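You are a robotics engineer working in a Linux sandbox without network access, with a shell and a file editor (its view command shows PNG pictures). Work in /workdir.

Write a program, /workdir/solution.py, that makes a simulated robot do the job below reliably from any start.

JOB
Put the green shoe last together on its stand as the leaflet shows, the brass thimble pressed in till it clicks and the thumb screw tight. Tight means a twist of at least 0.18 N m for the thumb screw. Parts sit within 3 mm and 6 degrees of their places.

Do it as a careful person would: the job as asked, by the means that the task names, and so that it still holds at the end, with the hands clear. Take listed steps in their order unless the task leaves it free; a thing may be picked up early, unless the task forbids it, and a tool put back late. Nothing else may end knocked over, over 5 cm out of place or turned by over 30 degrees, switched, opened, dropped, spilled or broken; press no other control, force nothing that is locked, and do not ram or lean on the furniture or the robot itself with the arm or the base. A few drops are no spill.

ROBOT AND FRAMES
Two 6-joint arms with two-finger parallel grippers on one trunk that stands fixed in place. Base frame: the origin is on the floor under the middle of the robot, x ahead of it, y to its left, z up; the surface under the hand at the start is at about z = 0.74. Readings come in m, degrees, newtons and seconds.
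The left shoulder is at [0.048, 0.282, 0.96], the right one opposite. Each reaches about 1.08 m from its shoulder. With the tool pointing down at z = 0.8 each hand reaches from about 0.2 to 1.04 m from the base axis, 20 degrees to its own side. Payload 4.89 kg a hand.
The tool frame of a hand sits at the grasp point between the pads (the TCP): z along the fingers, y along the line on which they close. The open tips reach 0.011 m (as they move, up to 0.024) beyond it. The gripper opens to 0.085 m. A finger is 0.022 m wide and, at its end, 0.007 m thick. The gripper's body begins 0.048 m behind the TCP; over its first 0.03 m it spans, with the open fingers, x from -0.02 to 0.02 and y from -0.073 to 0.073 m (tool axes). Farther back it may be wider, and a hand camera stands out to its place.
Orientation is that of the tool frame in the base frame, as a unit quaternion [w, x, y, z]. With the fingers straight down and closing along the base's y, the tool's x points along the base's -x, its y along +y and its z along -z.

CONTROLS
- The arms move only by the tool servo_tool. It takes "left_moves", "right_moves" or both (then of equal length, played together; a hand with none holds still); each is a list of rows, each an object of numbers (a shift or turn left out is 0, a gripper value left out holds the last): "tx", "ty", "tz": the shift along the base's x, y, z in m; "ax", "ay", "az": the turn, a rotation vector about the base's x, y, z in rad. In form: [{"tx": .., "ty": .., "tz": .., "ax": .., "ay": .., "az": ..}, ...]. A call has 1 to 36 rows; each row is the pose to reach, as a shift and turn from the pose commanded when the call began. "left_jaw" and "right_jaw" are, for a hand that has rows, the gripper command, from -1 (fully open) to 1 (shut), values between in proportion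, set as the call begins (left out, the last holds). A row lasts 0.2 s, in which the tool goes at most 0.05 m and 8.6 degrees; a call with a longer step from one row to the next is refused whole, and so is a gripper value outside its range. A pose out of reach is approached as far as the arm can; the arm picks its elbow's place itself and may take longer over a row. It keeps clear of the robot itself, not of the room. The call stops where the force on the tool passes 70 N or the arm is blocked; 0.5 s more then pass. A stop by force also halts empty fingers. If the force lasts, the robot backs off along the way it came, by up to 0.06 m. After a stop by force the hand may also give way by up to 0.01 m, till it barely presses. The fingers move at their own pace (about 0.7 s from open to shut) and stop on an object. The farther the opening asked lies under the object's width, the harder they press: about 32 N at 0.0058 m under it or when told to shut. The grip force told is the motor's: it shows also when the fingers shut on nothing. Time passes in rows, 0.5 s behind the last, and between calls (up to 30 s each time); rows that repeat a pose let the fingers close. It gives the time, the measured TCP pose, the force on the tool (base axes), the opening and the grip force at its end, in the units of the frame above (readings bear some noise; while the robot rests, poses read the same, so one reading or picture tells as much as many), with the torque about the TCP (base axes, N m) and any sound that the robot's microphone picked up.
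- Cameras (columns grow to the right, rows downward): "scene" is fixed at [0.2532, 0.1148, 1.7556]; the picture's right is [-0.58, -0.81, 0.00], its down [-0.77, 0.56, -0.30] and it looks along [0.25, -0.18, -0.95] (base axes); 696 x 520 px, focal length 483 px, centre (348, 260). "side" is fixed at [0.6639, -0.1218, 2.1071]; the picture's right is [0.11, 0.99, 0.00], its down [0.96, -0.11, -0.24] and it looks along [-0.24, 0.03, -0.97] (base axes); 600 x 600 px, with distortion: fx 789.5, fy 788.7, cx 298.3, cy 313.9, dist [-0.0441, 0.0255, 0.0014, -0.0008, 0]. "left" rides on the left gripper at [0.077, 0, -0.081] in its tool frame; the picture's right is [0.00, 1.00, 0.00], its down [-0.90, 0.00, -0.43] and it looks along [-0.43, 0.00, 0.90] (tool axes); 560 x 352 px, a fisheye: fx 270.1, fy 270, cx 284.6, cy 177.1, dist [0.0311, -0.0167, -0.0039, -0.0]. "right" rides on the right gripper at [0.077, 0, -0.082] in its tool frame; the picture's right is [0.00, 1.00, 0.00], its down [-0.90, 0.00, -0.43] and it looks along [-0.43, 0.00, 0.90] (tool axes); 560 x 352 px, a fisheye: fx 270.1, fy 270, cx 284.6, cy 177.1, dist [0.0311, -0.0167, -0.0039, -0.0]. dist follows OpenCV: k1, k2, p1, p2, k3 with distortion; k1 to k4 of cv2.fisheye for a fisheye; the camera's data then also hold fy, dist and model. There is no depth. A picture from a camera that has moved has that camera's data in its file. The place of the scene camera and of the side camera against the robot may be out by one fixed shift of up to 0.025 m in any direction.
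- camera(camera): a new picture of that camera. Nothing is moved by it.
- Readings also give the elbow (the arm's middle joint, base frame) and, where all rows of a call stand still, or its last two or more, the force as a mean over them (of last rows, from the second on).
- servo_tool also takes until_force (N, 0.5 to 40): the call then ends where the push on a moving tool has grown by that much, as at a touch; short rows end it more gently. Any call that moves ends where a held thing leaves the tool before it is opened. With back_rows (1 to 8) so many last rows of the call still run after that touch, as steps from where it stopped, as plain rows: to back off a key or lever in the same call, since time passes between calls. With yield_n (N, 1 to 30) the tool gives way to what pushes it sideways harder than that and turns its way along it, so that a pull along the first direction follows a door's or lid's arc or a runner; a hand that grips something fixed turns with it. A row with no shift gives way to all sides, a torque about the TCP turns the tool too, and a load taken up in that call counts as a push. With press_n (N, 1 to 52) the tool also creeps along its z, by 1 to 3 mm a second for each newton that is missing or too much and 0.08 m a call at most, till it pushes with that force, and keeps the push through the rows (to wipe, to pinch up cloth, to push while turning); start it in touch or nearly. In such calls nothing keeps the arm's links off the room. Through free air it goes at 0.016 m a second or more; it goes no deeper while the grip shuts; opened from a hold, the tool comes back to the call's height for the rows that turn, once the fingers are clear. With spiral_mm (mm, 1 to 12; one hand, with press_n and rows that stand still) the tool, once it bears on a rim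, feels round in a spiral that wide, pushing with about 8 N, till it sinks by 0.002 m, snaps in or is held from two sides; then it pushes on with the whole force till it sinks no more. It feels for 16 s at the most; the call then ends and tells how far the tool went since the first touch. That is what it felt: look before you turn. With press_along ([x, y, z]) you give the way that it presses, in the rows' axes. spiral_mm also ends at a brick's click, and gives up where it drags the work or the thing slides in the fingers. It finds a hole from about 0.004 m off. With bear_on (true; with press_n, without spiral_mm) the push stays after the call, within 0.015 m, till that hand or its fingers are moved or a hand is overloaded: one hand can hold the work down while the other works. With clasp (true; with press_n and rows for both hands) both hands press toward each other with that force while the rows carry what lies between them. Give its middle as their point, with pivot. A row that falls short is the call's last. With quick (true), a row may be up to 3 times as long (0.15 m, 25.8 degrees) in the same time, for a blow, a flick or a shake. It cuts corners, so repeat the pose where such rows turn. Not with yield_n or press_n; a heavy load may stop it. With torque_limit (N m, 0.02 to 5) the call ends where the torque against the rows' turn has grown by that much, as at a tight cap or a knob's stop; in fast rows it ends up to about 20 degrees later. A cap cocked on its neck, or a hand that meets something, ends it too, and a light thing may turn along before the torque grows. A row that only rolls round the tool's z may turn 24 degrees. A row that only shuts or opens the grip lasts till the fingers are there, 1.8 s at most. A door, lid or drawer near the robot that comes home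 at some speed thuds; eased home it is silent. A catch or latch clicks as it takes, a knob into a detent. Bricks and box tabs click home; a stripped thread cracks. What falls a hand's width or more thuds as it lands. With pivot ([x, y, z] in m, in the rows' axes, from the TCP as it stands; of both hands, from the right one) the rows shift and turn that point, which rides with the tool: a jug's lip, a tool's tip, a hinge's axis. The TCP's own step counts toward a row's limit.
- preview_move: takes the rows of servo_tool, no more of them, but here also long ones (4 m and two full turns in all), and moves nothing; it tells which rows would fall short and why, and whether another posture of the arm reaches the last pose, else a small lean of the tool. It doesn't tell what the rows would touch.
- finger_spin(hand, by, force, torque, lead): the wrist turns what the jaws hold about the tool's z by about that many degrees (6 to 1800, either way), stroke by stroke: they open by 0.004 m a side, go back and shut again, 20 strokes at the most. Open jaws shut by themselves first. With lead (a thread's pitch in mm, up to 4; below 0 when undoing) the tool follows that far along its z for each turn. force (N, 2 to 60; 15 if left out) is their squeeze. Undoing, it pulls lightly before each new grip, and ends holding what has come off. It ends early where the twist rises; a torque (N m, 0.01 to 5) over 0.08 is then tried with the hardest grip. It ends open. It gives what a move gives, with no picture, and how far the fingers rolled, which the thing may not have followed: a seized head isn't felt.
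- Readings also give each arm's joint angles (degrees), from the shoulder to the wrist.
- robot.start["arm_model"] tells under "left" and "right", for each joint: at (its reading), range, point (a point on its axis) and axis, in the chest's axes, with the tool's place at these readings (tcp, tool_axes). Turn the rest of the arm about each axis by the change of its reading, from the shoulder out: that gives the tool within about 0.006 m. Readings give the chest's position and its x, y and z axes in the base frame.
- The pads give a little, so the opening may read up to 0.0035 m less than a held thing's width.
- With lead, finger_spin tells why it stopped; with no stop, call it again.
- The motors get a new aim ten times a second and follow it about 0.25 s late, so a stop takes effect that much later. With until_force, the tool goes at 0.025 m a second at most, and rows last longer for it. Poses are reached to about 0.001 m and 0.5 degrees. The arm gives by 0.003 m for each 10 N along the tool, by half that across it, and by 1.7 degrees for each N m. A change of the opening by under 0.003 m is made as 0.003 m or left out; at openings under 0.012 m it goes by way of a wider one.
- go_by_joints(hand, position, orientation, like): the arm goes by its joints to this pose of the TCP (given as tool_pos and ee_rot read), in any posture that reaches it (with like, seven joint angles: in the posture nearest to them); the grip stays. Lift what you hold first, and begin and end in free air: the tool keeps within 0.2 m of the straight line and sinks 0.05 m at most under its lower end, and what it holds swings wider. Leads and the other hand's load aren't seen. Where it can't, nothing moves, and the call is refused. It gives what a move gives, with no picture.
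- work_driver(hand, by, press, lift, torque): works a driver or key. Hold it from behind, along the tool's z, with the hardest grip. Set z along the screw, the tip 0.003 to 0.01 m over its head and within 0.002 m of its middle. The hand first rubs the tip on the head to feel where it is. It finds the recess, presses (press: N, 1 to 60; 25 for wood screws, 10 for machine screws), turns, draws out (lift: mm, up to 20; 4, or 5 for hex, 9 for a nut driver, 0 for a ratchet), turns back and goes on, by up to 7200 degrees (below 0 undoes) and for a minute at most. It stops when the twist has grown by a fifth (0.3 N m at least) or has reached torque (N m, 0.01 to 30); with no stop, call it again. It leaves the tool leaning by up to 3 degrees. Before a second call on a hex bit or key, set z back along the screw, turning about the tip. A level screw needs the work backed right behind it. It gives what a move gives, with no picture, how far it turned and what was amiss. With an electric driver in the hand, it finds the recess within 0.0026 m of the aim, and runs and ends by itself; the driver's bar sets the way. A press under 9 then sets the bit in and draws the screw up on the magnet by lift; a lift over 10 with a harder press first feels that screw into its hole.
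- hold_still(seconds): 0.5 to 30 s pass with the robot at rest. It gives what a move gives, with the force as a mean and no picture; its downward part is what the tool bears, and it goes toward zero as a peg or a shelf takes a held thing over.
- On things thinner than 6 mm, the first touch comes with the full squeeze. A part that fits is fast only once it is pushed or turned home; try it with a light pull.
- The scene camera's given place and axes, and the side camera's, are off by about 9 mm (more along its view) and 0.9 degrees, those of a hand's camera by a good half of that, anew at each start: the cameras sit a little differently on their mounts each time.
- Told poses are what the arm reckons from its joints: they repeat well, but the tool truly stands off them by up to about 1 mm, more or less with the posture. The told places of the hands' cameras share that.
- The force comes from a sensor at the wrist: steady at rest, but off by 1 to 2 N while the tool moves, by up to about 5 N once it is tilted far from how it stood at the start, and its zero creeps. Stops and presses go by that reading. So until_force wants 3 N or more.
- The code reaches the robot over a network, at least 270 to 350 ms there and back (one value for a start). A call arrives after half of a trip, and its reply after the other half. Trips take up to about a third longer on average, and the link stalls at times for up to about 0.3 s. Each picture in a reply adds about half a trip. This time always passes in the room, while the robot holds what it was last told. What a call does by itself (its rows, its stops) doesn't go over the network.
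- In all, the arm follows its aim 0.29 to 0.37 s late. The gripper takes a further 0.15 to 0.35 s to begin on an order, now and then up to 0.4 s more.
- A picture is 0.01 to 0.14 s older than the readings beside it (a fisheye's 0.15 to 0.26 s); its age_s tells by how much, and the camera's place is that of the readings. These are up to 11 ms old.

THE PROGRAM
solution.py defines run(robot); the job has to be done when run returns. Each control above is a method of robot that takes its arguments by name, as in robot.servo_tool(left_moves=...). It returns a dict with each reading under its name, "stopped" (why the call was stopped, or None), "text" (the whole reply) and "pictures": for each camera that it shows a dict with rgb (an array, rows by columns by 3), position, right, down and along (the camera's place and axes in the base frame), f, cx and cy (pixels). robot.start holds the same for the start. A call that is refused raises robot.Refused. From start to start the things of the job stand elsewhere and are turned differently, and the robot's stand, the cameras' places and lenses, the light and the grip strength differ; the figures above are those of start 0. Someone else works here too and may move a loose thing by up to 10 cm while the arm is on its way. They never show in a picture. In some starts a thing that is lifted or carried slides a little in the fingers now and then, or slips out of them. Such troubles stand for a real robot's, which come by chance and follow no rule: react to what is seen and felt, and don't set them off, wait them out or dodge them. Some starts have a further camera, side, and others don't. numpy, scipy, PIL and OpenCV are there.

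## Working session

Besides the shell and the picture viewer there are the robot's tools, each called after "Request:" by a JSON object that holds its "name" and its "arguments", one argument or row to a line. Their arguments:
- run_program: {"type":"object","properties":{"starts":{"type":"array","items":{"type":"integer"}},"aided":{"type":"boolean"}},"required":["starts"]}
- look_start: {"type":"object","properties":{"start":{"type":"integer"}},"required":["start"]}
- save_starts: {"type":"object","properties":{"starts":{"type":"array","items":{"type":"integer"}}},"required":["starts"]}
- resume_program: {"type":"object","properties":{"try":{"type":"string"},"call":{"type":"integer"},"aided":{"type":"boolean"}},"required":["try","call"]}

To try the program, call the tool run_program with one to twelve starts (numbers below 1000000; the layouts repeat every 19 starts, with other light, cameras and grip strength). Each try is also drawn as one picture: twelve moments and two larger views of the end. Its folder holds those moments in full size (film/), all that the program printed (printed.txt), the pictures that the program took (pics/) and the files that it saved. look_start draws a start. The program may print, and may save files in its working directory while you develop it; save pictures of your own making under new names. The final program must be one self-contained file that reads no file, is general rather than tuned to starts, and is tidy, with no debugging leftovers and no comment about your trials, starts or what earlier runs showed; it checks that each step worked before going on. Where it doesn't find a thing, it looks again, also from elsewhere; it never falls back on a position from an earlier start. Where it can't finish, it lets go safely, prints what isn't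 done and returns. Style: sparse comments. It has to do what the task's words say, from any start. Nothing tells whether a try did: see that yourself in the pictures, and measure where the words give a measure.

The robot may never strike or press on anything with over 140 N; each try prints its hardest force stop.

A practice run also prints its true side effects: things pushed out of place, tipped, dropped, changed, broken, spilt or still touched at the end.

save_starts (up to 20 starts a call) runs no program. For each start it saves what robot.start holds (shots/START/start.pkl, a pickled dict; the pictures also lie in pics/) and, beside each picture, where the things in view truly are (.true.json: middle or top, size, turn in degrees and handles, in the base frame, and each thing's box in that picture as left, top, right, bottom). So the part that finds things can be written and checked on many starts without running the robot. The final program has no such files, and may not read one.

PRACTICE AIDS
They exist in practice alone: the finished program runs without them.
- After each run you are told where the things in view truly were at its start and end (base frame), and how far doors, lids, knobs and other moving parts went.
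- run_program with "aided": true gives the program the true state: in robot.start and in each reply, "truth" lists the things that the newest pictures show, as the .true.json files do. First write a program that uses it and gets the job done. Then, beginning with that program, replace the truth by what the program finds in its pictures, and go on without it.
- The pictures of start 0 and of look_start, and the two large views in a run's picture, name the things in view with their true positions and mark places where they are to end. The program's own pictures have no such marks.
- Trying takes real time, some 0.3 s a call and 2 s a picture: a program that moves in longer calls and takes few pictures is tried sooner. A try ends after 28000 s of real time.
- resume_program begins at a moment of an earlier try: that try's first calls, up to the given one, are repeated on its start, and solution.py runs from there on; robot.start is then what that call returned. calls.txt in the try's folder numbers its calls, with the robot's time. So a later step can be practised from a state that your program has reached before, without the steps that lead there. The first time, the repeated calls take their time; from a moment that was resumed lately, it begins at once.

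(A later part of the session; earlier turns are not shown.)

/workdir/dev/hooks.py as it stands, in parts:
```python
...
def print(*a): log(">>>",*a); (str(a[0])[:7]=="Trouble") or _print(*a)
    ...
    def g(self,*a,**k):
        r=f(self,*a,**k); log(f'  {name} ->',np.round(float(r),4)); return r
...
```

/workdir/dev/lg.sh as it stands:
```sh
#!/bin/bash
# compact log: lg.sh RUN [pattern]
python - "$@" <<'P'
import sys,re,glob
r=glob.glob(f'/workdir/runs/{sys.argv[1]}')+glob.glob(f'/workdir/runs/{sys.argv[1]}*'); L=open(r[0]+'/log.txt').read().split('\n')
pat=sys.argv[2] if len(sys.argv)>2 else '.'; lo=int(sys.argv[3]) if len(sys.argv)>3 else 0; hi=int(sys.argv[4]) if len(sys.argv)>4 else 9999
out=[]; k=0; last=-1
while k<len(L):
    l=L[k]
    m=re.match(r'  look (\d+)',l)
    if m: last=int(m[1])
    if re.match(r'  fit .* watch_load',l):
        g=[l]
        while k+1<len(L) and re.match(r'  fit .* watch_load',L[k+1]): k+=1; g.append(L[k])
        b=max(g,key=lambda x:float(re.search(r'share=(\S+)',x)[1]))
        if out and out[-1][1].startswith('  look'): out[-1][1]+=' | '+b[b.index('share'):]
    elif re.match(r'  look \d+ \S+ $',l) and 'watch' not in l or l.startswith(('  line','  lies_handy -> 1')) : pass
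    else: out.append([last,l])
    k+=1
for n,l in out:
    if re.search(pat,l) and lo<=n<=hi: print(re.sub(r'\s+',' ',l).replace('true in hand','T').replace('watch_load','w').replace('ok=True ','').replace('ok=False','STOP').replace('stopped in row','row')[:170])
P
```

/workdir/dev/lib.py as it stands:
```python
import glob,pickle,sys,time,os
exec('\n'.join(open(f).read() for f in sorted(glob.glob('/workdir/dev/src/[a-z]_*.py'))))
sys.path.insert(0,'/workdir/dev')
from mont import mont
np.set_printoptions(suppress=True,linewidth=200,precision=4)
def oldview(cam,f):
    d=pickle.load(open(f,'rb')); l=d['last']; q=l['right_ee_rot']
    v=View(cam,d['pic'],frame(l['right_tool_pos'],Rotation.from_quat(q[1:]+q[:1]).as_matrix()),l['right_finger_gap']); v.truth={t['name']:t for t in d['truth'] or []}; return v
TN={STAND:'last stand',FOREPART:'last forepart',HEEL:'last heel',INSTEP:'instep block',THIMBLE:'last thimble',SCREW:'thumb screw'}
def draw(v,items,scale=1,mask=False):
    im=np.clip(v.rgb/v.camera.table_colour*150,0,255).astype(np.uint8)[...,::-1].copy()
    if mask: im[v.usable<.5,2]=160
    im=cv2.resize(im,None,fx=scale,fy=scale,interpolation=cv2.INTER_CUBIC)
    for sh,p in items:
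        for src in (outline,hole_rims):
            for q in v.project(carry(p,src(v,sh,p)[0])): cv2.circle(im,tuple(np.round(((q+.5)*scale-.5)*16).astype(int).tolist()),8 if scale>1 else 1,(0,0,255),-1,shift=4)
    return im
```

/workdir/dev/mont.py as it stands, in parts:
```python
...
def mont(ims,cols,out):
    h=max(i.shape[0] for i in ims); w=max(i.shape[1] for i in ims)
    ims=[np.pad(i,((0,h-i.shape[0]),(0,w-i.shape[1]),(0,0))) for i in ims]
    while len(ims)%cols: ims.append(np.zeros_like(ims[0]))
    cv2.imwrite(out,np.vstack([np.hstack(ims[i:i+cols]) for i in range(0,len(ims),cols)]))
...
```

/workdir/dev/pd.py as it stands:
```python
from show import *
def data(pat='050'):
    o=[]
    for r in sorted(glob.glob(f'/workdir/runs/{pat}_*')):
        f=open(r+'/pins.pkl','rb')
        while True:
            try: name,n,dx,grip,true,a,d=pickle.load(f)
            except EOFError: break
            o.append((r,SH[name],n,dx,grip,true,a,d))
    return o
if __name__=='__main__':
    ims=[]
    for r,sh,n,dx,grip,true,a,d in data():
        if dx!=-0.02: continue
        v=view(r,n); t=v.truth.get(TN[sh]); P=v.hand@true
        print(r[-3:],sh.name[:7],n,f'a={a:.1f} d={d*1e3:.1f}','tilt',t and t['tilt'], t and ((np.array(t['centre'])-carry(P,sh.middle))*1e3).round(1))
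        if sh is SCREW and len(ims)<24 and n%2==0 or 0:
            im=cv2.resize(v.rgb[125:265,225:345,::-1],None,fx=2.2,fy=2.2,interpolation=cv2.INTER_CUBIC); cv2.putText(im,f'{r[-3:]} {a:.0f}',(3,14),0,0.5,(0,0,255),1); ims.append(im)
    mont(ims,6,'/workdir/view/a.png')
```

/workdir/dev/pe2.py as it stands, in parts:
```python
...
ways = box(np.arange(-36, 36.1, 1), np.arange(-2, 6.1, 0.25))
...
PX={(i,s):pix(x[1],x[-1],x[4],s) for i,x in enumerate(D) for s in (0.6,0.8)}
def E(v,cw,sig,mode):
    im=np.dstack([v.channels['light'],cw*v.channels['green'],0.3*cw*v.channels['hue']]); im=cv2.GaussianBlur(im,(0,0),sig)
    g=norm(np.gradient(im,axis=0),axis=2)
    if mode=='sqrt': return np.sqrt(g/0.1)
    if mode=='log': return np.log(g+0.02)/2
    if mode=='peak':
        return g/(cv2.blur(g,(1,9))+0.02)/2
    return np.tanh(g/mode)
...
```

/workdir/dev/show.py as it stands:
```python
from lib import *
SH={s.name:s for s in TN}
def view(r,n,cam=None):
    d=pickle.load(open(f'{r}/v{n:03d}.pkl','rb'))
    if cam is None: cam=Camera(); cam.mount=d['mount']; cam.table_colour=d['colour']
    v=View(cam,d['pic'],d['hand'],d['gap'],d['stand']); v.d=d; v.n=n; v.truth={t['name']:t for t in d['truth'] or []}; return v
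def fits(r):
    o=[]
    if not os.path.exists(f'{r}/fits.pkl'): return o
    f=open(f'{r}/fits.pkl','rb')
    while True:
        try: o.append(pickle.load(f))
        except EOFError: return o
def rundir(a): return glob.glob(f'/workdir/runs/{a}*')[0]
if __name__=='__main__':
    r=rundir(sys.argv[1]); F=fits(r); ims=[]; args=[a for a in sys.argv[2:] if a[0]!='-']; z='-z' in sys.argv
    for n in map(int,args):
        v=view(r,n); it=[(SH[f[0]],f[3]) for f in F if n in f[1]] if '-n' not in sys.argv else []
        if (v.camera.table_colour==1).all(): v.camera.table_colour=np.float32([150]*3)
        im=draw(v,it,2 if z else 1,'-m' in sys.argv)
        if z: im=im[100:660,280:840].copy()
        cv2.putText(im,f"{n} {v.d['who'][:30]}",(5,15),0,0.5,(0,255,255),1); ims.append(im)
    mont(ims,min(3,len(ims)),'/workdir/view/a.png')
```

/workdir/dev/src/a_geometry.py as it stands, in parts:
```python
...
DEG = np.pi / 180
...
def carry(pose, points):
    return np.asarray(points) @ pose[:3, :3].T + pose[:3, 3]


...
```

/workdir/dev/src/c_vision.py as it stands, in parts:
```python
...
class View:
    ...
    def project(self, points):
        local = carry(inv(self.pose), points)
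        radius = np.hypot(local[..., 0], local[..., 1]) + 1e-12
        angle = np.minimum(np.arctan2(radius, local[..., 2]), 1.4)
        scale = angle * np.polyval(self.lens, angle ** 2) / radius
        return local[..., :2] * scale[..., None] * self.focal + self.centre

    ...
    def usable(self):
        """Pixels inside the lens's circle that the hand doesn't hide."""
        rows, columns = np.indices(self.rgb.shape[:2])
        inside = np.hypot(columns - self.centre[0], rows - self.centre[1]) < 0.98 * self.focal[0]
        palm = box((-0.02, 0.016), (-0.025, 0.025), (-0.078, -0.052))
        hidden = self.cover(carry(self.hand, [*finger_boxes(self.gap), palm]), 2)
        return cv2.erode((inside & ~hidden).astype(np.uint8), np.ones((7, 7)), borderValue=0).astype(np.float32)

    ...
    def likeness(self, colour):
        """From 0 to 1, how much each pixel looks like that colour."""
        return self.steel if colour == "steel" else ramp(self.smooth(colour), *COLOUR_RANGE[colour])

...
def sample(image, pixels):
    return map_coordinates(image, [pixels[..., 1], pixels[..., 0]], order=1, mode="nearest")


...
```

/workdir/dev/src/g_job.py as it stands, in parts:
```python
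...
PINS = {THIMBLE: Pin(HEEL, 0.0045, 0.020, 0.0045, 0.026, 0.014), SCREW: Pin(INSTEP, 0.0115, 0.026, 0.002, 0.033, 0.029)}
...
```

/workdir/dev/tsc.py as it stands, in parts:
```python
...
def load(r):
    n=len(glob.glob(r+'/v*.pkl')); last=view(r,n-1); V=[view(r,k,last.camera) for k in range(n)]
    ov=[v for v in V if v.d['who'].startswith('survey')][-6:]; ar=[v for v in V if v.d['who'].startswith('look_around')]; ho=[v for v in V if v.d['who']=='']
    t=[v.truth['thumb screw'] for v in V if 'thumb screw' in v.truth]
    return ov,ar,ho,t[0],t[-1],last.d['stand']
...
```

View /workdir/view/a.png

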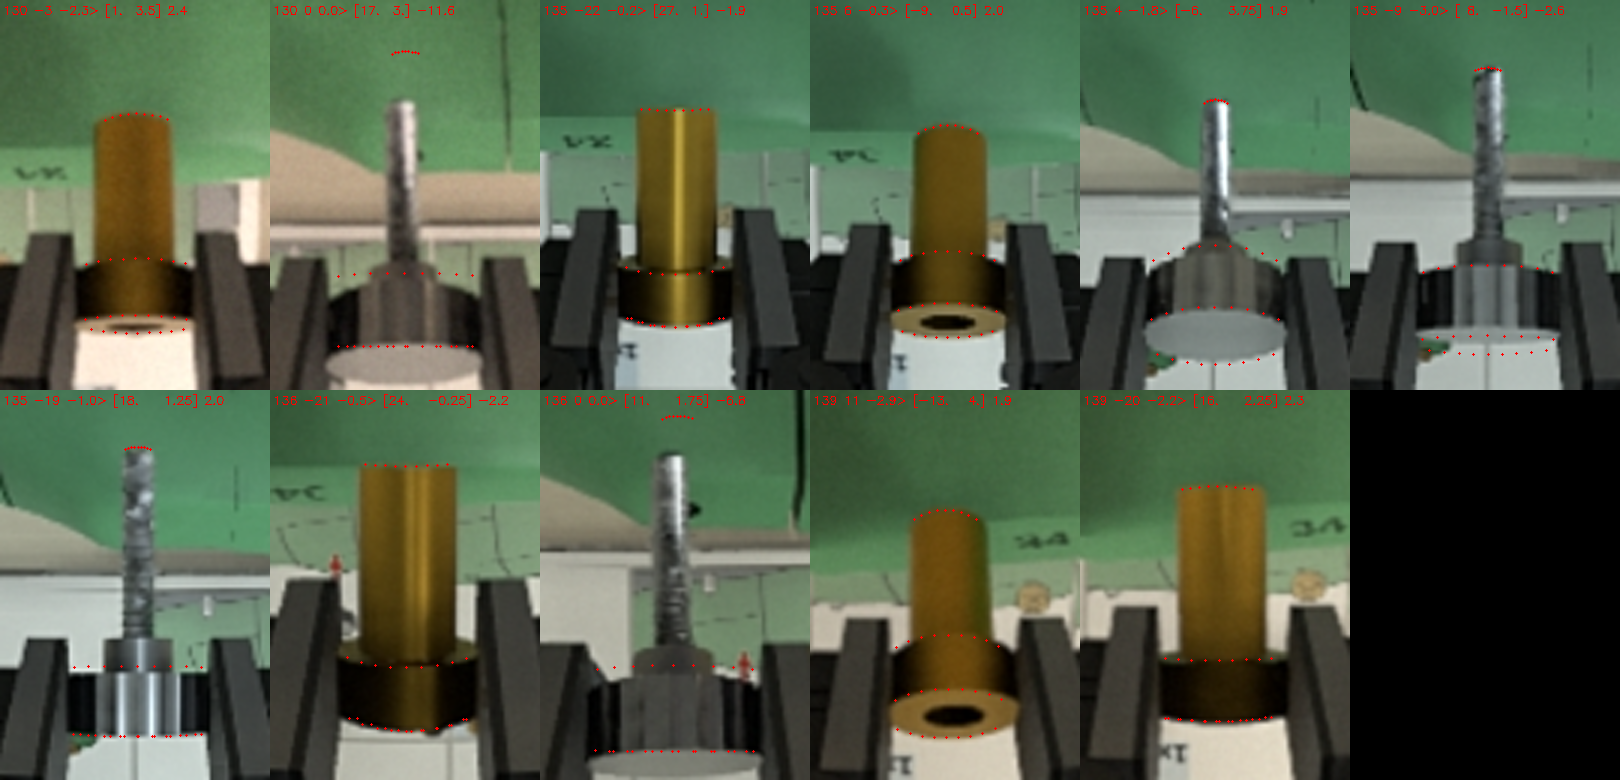

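```bash
cd /workdir/dev; cat > pe3.py <<'P'
from pe2 import *
import pe2
def ev(cw,mode,W,P=(0.002,0.02),verbose=0):
    R={}
    for i,(r,sh,n,dx,grip,true,a,d,v) in enumerate(D):
        grips,px=PX[i,0.8]; each=sample(E(v,cw,0.7,mode),px).mean(2); score=each@W-np.abs(ways)@P; k=score.argmax(); g=grips[k]
        marg=score[k]-score[np.abs(ways[:,0]-ways[k,0])>8].max()
        tip=np.array([0,0,-PINS[sh].length]); ang=lambda g: np.arctan2(g[0,2],-g[2,2])/DEG
        lat=np.cross(true[:3,2],carry(g,tip)-carry(true,tip))[1]*1e3
        R.setdefault((sh.name,dx),[]).append((ang(g)-ang(true),lat,marg,each[k].mean()))
        if verbose and dx==-0.035: print(r[-3:],sh.name,n,f'a={a:.1f} d={d*1e3:.1f}',ways[k],each[k].round(2),f'lat {lat:.1f} marg {marg:.2f}')
    print(cw,mode,W,P,' | '.join(f'{x[:,0].mean():.1f}~{x[:,0].std():.1f} {x[:,1].mean():.1f}~{x[:,1].std():.1f} {np.abs(x[:,1]).max():.1f} m{x[:,2].min():.2f}' for x in (np.array(x) for k,x in sorted(R.items()) if k[1]==-0.035)))
if __name__=='__main__':
    for a in itertools.product((3,5),('sqrt','log'),((2,1,1,1),(3,1,1,1),(2,.5,1,1)),((0.002,0.02),(0.005,0.05))): ev(*a)
P
time python pe3.py
```

```text
3 sqrt (2, 1, 1, 1) (0.002, 0.02) 1.9~2.1 0.9~1.2 2.7 m0.19 | 1.7~1.2 0.7~1.1 3.1 m0.70
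3 sqrt (2, 1, 1, 1) (0.005, 0.05) 1.9~2.1 0.9~1.2 2.7 m0.18 | 1.7~1.2 0.7~1.1 3.1 m0.82
3 sqrt (3, 1, 1, 1) (0.002, 0.02) 2.1~2.1 0.9~1.2 2.7 m0.16 | 1.8~1.1 0.8~1.1 3.1 m0.71
3 sqrt (3, 1, 1, 1) (0.005, 0.05) 2.1~2.1 0.9~1.2 2.7 m0.15 | 2.0~1.2 0.9~1.1 3.1 m1.39
3 sqrt (2, 0.5, 1, 1) (0.002, 0.02) 1.9~2.2 0.9~1.2 2.8 m0.07 | 1.8~1.2 0.8~1.0 3.1 m0.63
3 sqrt (2, 0.5, 1, 1) (0.005, 0.05) 1.9~2.4 0.9~1.2 3.1 m0.06 | 1.8~1.2 0.9~1.0 3.1 m0.76
3 log (2, 1, 1, 1) (0.002, 0.02) 1.8~2.0 0.8~1.1 2.5 m0.08 | 1.5~1.1 0.5~0.9 1.9 m0.53
3 log (2, 1, 1, 1) (0.005, 0.05) 1.9~2.2 0.8~1.2 2.8 m0.07 | 1.6~1.2 0.6~1.0 2.3 m0.64
3 log (3, 1, 1, 1) (0.002, 0.02) 2.0~2.1 0.9~1.2 2.7 m0.07 | 1.9~1.2 0.8~1.0 3.1 m0.66
3 log (3, 1, 1, 1) (0.005, 0.05) 2.0~2.1 0.9~1.2 2.8 m0.06 | 1.9~1.2 0.8~1.0 3.1 m0.82
3 log (2, 0.5, 1, 1) (0.002, 0.02) 1.9~2.3 0.9~1.2 2.8 m0.02 | 1.7~1.1 0.8~0.9 2.5 m0.70
3 log (2, 0.5, 1, 1) (0.005, 0.05) 2.0~2.3 0.9~1.3 3.1 m0.02 | 1.8~1.2 0.8~1.0 3.1 m0.77
5 sqrt (2, 1, 1, 1) (0.002, 0.02) 2.0~2.4 1.0~1.2 2.7 m0.21 | 1.7~1.0 0.7~1.0 2.0 m0.79
5 sqrt (2, 1, 1, 1) (0.005, 0.05) 2.1~2.2 1.0~1.1 2.7 m0.19 | 1.8~0.9 0.8~1.0 2.0 m1.01
5 sqrt (3, 1, 1, 1) (0.002, 0.02) 2.1~2.5 1.0~1.3 3.1 m0.19 | 2.0~1.4 1.0~1.4 5.9 m1.37
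5 sqrt (3, 1, 1, 1) (0.005, 0.05) 2.1~2.5 1.0~1.3 3.1 m0.17 | 2.0~1.5 1.0~1.4 5.9 m1.51
5 sqrt (2, 0.5, 1, 1) (0.002, 0.02) 1.9~2.6 1.0~1.3 3.1 m0.06 | 1.9~1.1 0.9~0.9 3.1 m0.97
5 sqrt (2, 0.5, 1, 1) (0.005, 0.05) 2.1~2.5 1.0~1.3 3.1 m0.04 | 1.9~1.1 0.9~0.9 3.1 m1.04
5 log (2, 1, 1, 1) (0.002, 0.02) 1.8~2.3 0.9~1.2 2.7 m0.08 | 1.4~1.1 0.5~1.0 2.0 m0.48
5 log (2, 1, 1, 1) (0.005, 0.05) 1.9~2.2 0.9~1.2 2.7 m0.06 | 1.5~1.2 0.5~1.0 2.0 m0.58
5 log (3, 1, 1, 1) (0.002, 0.02) 1.9~2.4 0.9~1.3 3.1 m0.07 | 1.8~1.0 0.7~1.1 2.2 m0.57
5 log (3, 1, 1, 1) (0.005, 0.05) 2.0~2.4 0.9~1.3 3.1 m0.05 | 1.8~1.0 0.8~0.9 2.0 m0.71
5 log (2, 0.5, 1, 1) (0.002, 0.02) 1.9~2.4 0.9~1.3 3.1 m0.02 | 1.5~1.0 0.6~0.9 2.0 m0.72
5 log (2, 0.5, 1, 1) (0.005, 0.05) 2.5~2.6 1.2~1.2 3.2 m0.00 | 1.6~1.1 0.6~0.8 2.0 m0.81
real	0m41.253s
user	0m35.575s
sys	0m5.683s
```

```bash
cd /workdir/dev; ./lg.sh 048_start136 'stray_points|search|locate thumb|Trouble' 112 180 | cut -c1-190 | head -16; grep -h -A1 "head_height<g" ../runs/0{39,41}*/log.txt | grep -o "head_height -> .*" | awk '{printf "%.3f\n",$3}' | sort | uniq -c | tr '\n' ';'; cat > pv.py <<'P'
from show import *
r=rundir('048_start136'); d=pickle.load(open(r+'/v127.pkl','rb')); print(d['overview'])
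V=[view(r,n) for n in d['overview']]; p=np.array([0.725,-0.317,0.749]); ims=[]
for v in V:
    q=v.project(p[None])[0]; c=np.round(q).astype(int)
    if 30<c[0]<530 and 30<c[1]<322:
        sl=np.s_[c[1]-30:c[1]+30,c[0]-30:c[0]+30]
        ims+= [cv2.resize(x,None,fx=4,fy=4,interpolation=cv2.INTER_NEAREST) for x in (v.rgb[sl][...,::-1].copy(),cv2.cvtColor(np.uint8(v.likeness('steel')[sl].clip(0,1)*255),cv2.COLOR_GRAY2BGR),cv2.cvtColor(np.uint8(v.usable[sl]*255),cv2.COLOR_GRAY2BGR))]
mont(ims,6,'/workdir/view/a.png')
P
python pv.py
```

```text
      2 0.008;     15 0.009;      5 0.010;     11 0.014;     31 0.015;      2 0.016;      5 0.017;     15 0.018;      2 0.019;      8 0.020;     14 0.021;[118, 119, 120, 121, 122, 123, 124]
```

View /workdir/view/a.png

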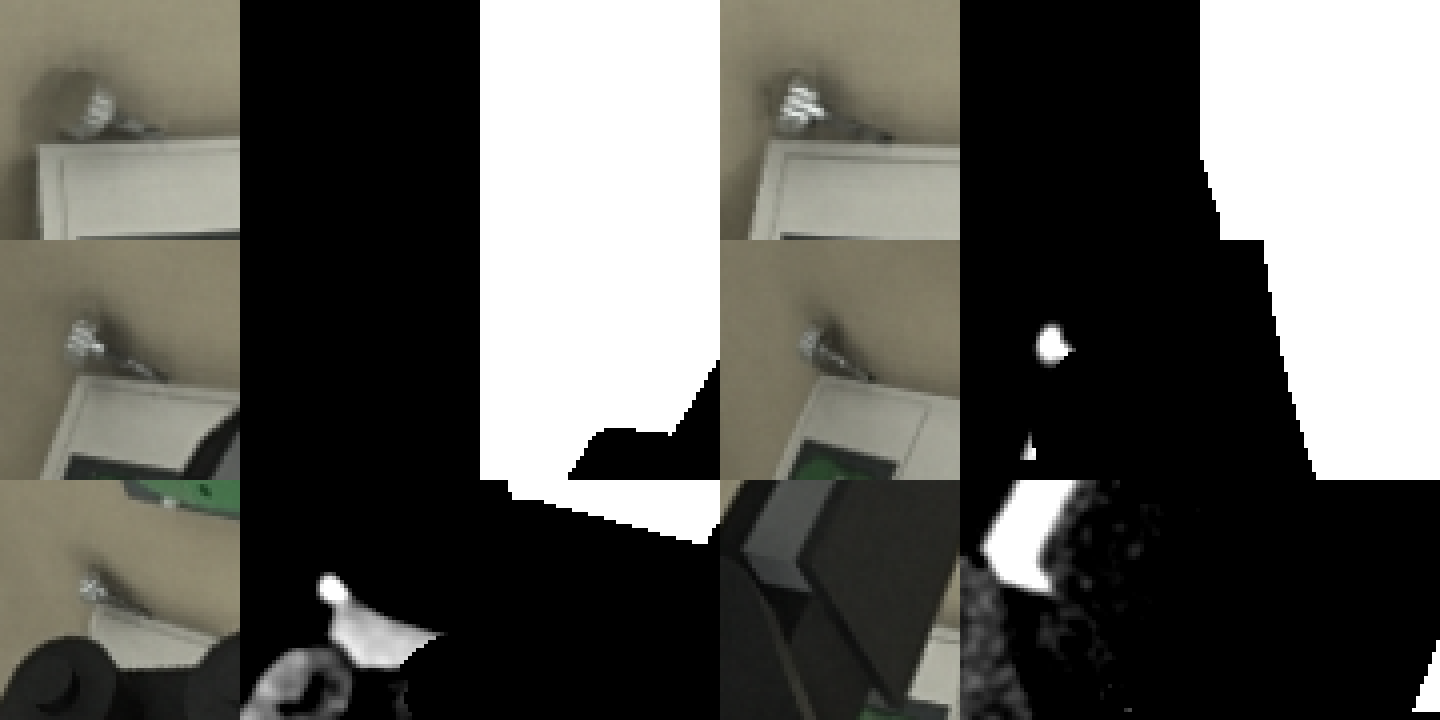

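```bash
cd /workdir/dev; ls; cat mk.sh; wc -l src/*
```

```text
base.py
cal0.pkl
cal0.py
cal1.pkl
cal1.py
carve.py
cn.sh
drops.py
e1.py
e2.py
e3.py
e4.py
ed1.py
ed2.py
ed3.py
ed4.py
ed5.py
ed6.py
feat.py
feat2.py
final_042.py
hooks.py
lg.sh
lib.py
loft.pkl
loft.py
loft2.pkl
loft2.py
m1.py
mk.sh
mont.py
pd.py
pe.py
pe2.py
pe3.py
pv.py
r1.py
r11.py
r12.py
r13.py
r14.py
r15.py
r2.py
r3.py
r4.py
r5.py
r6.py
r6.txt
r7.py
r8.py
r9.py
show.py
showloft.py
src
src_old1
src_old2
src_old3
src_old4
src_old5
src_old6
src_old7
st.py
sub.py
t1.py
t10.py
t11.py
t2.py
t3.py
t4.py
t5.py
t6.py
t7.py
t8.py
t9.py
tb.py
tcr.py
td.py
te.py
tf.py
tg.py
tg2.py
tg3.py
tg4.py
tg5.py
tg6.py
th.py
ti.py
tic.py
tloc.py
tm.py
ts.py
tsc.py
tv.py
vis0.py
#!/bin/bash
cd /workdir; python - "$@" <<'P'
import sys,glob
parts=[open(f).read().strip('\n') for f in sorted(glob.glob('dev/src/[a-z]_*.py'))+sys.argv[1:]]
open('solution.py','w').write('\n\n\n'.join(parts)+'\n')
P
python -m py_compile solution.py && wc -l solution.py
  124 src/a_geometry.py
  122 src/b_shapes.py
  430 src/c_vision.py
  108 src/d_astray.py
  111 src/e_grasp.py
   99 src/f_arm.py
  615 src/g_job.py
 1609 total
```

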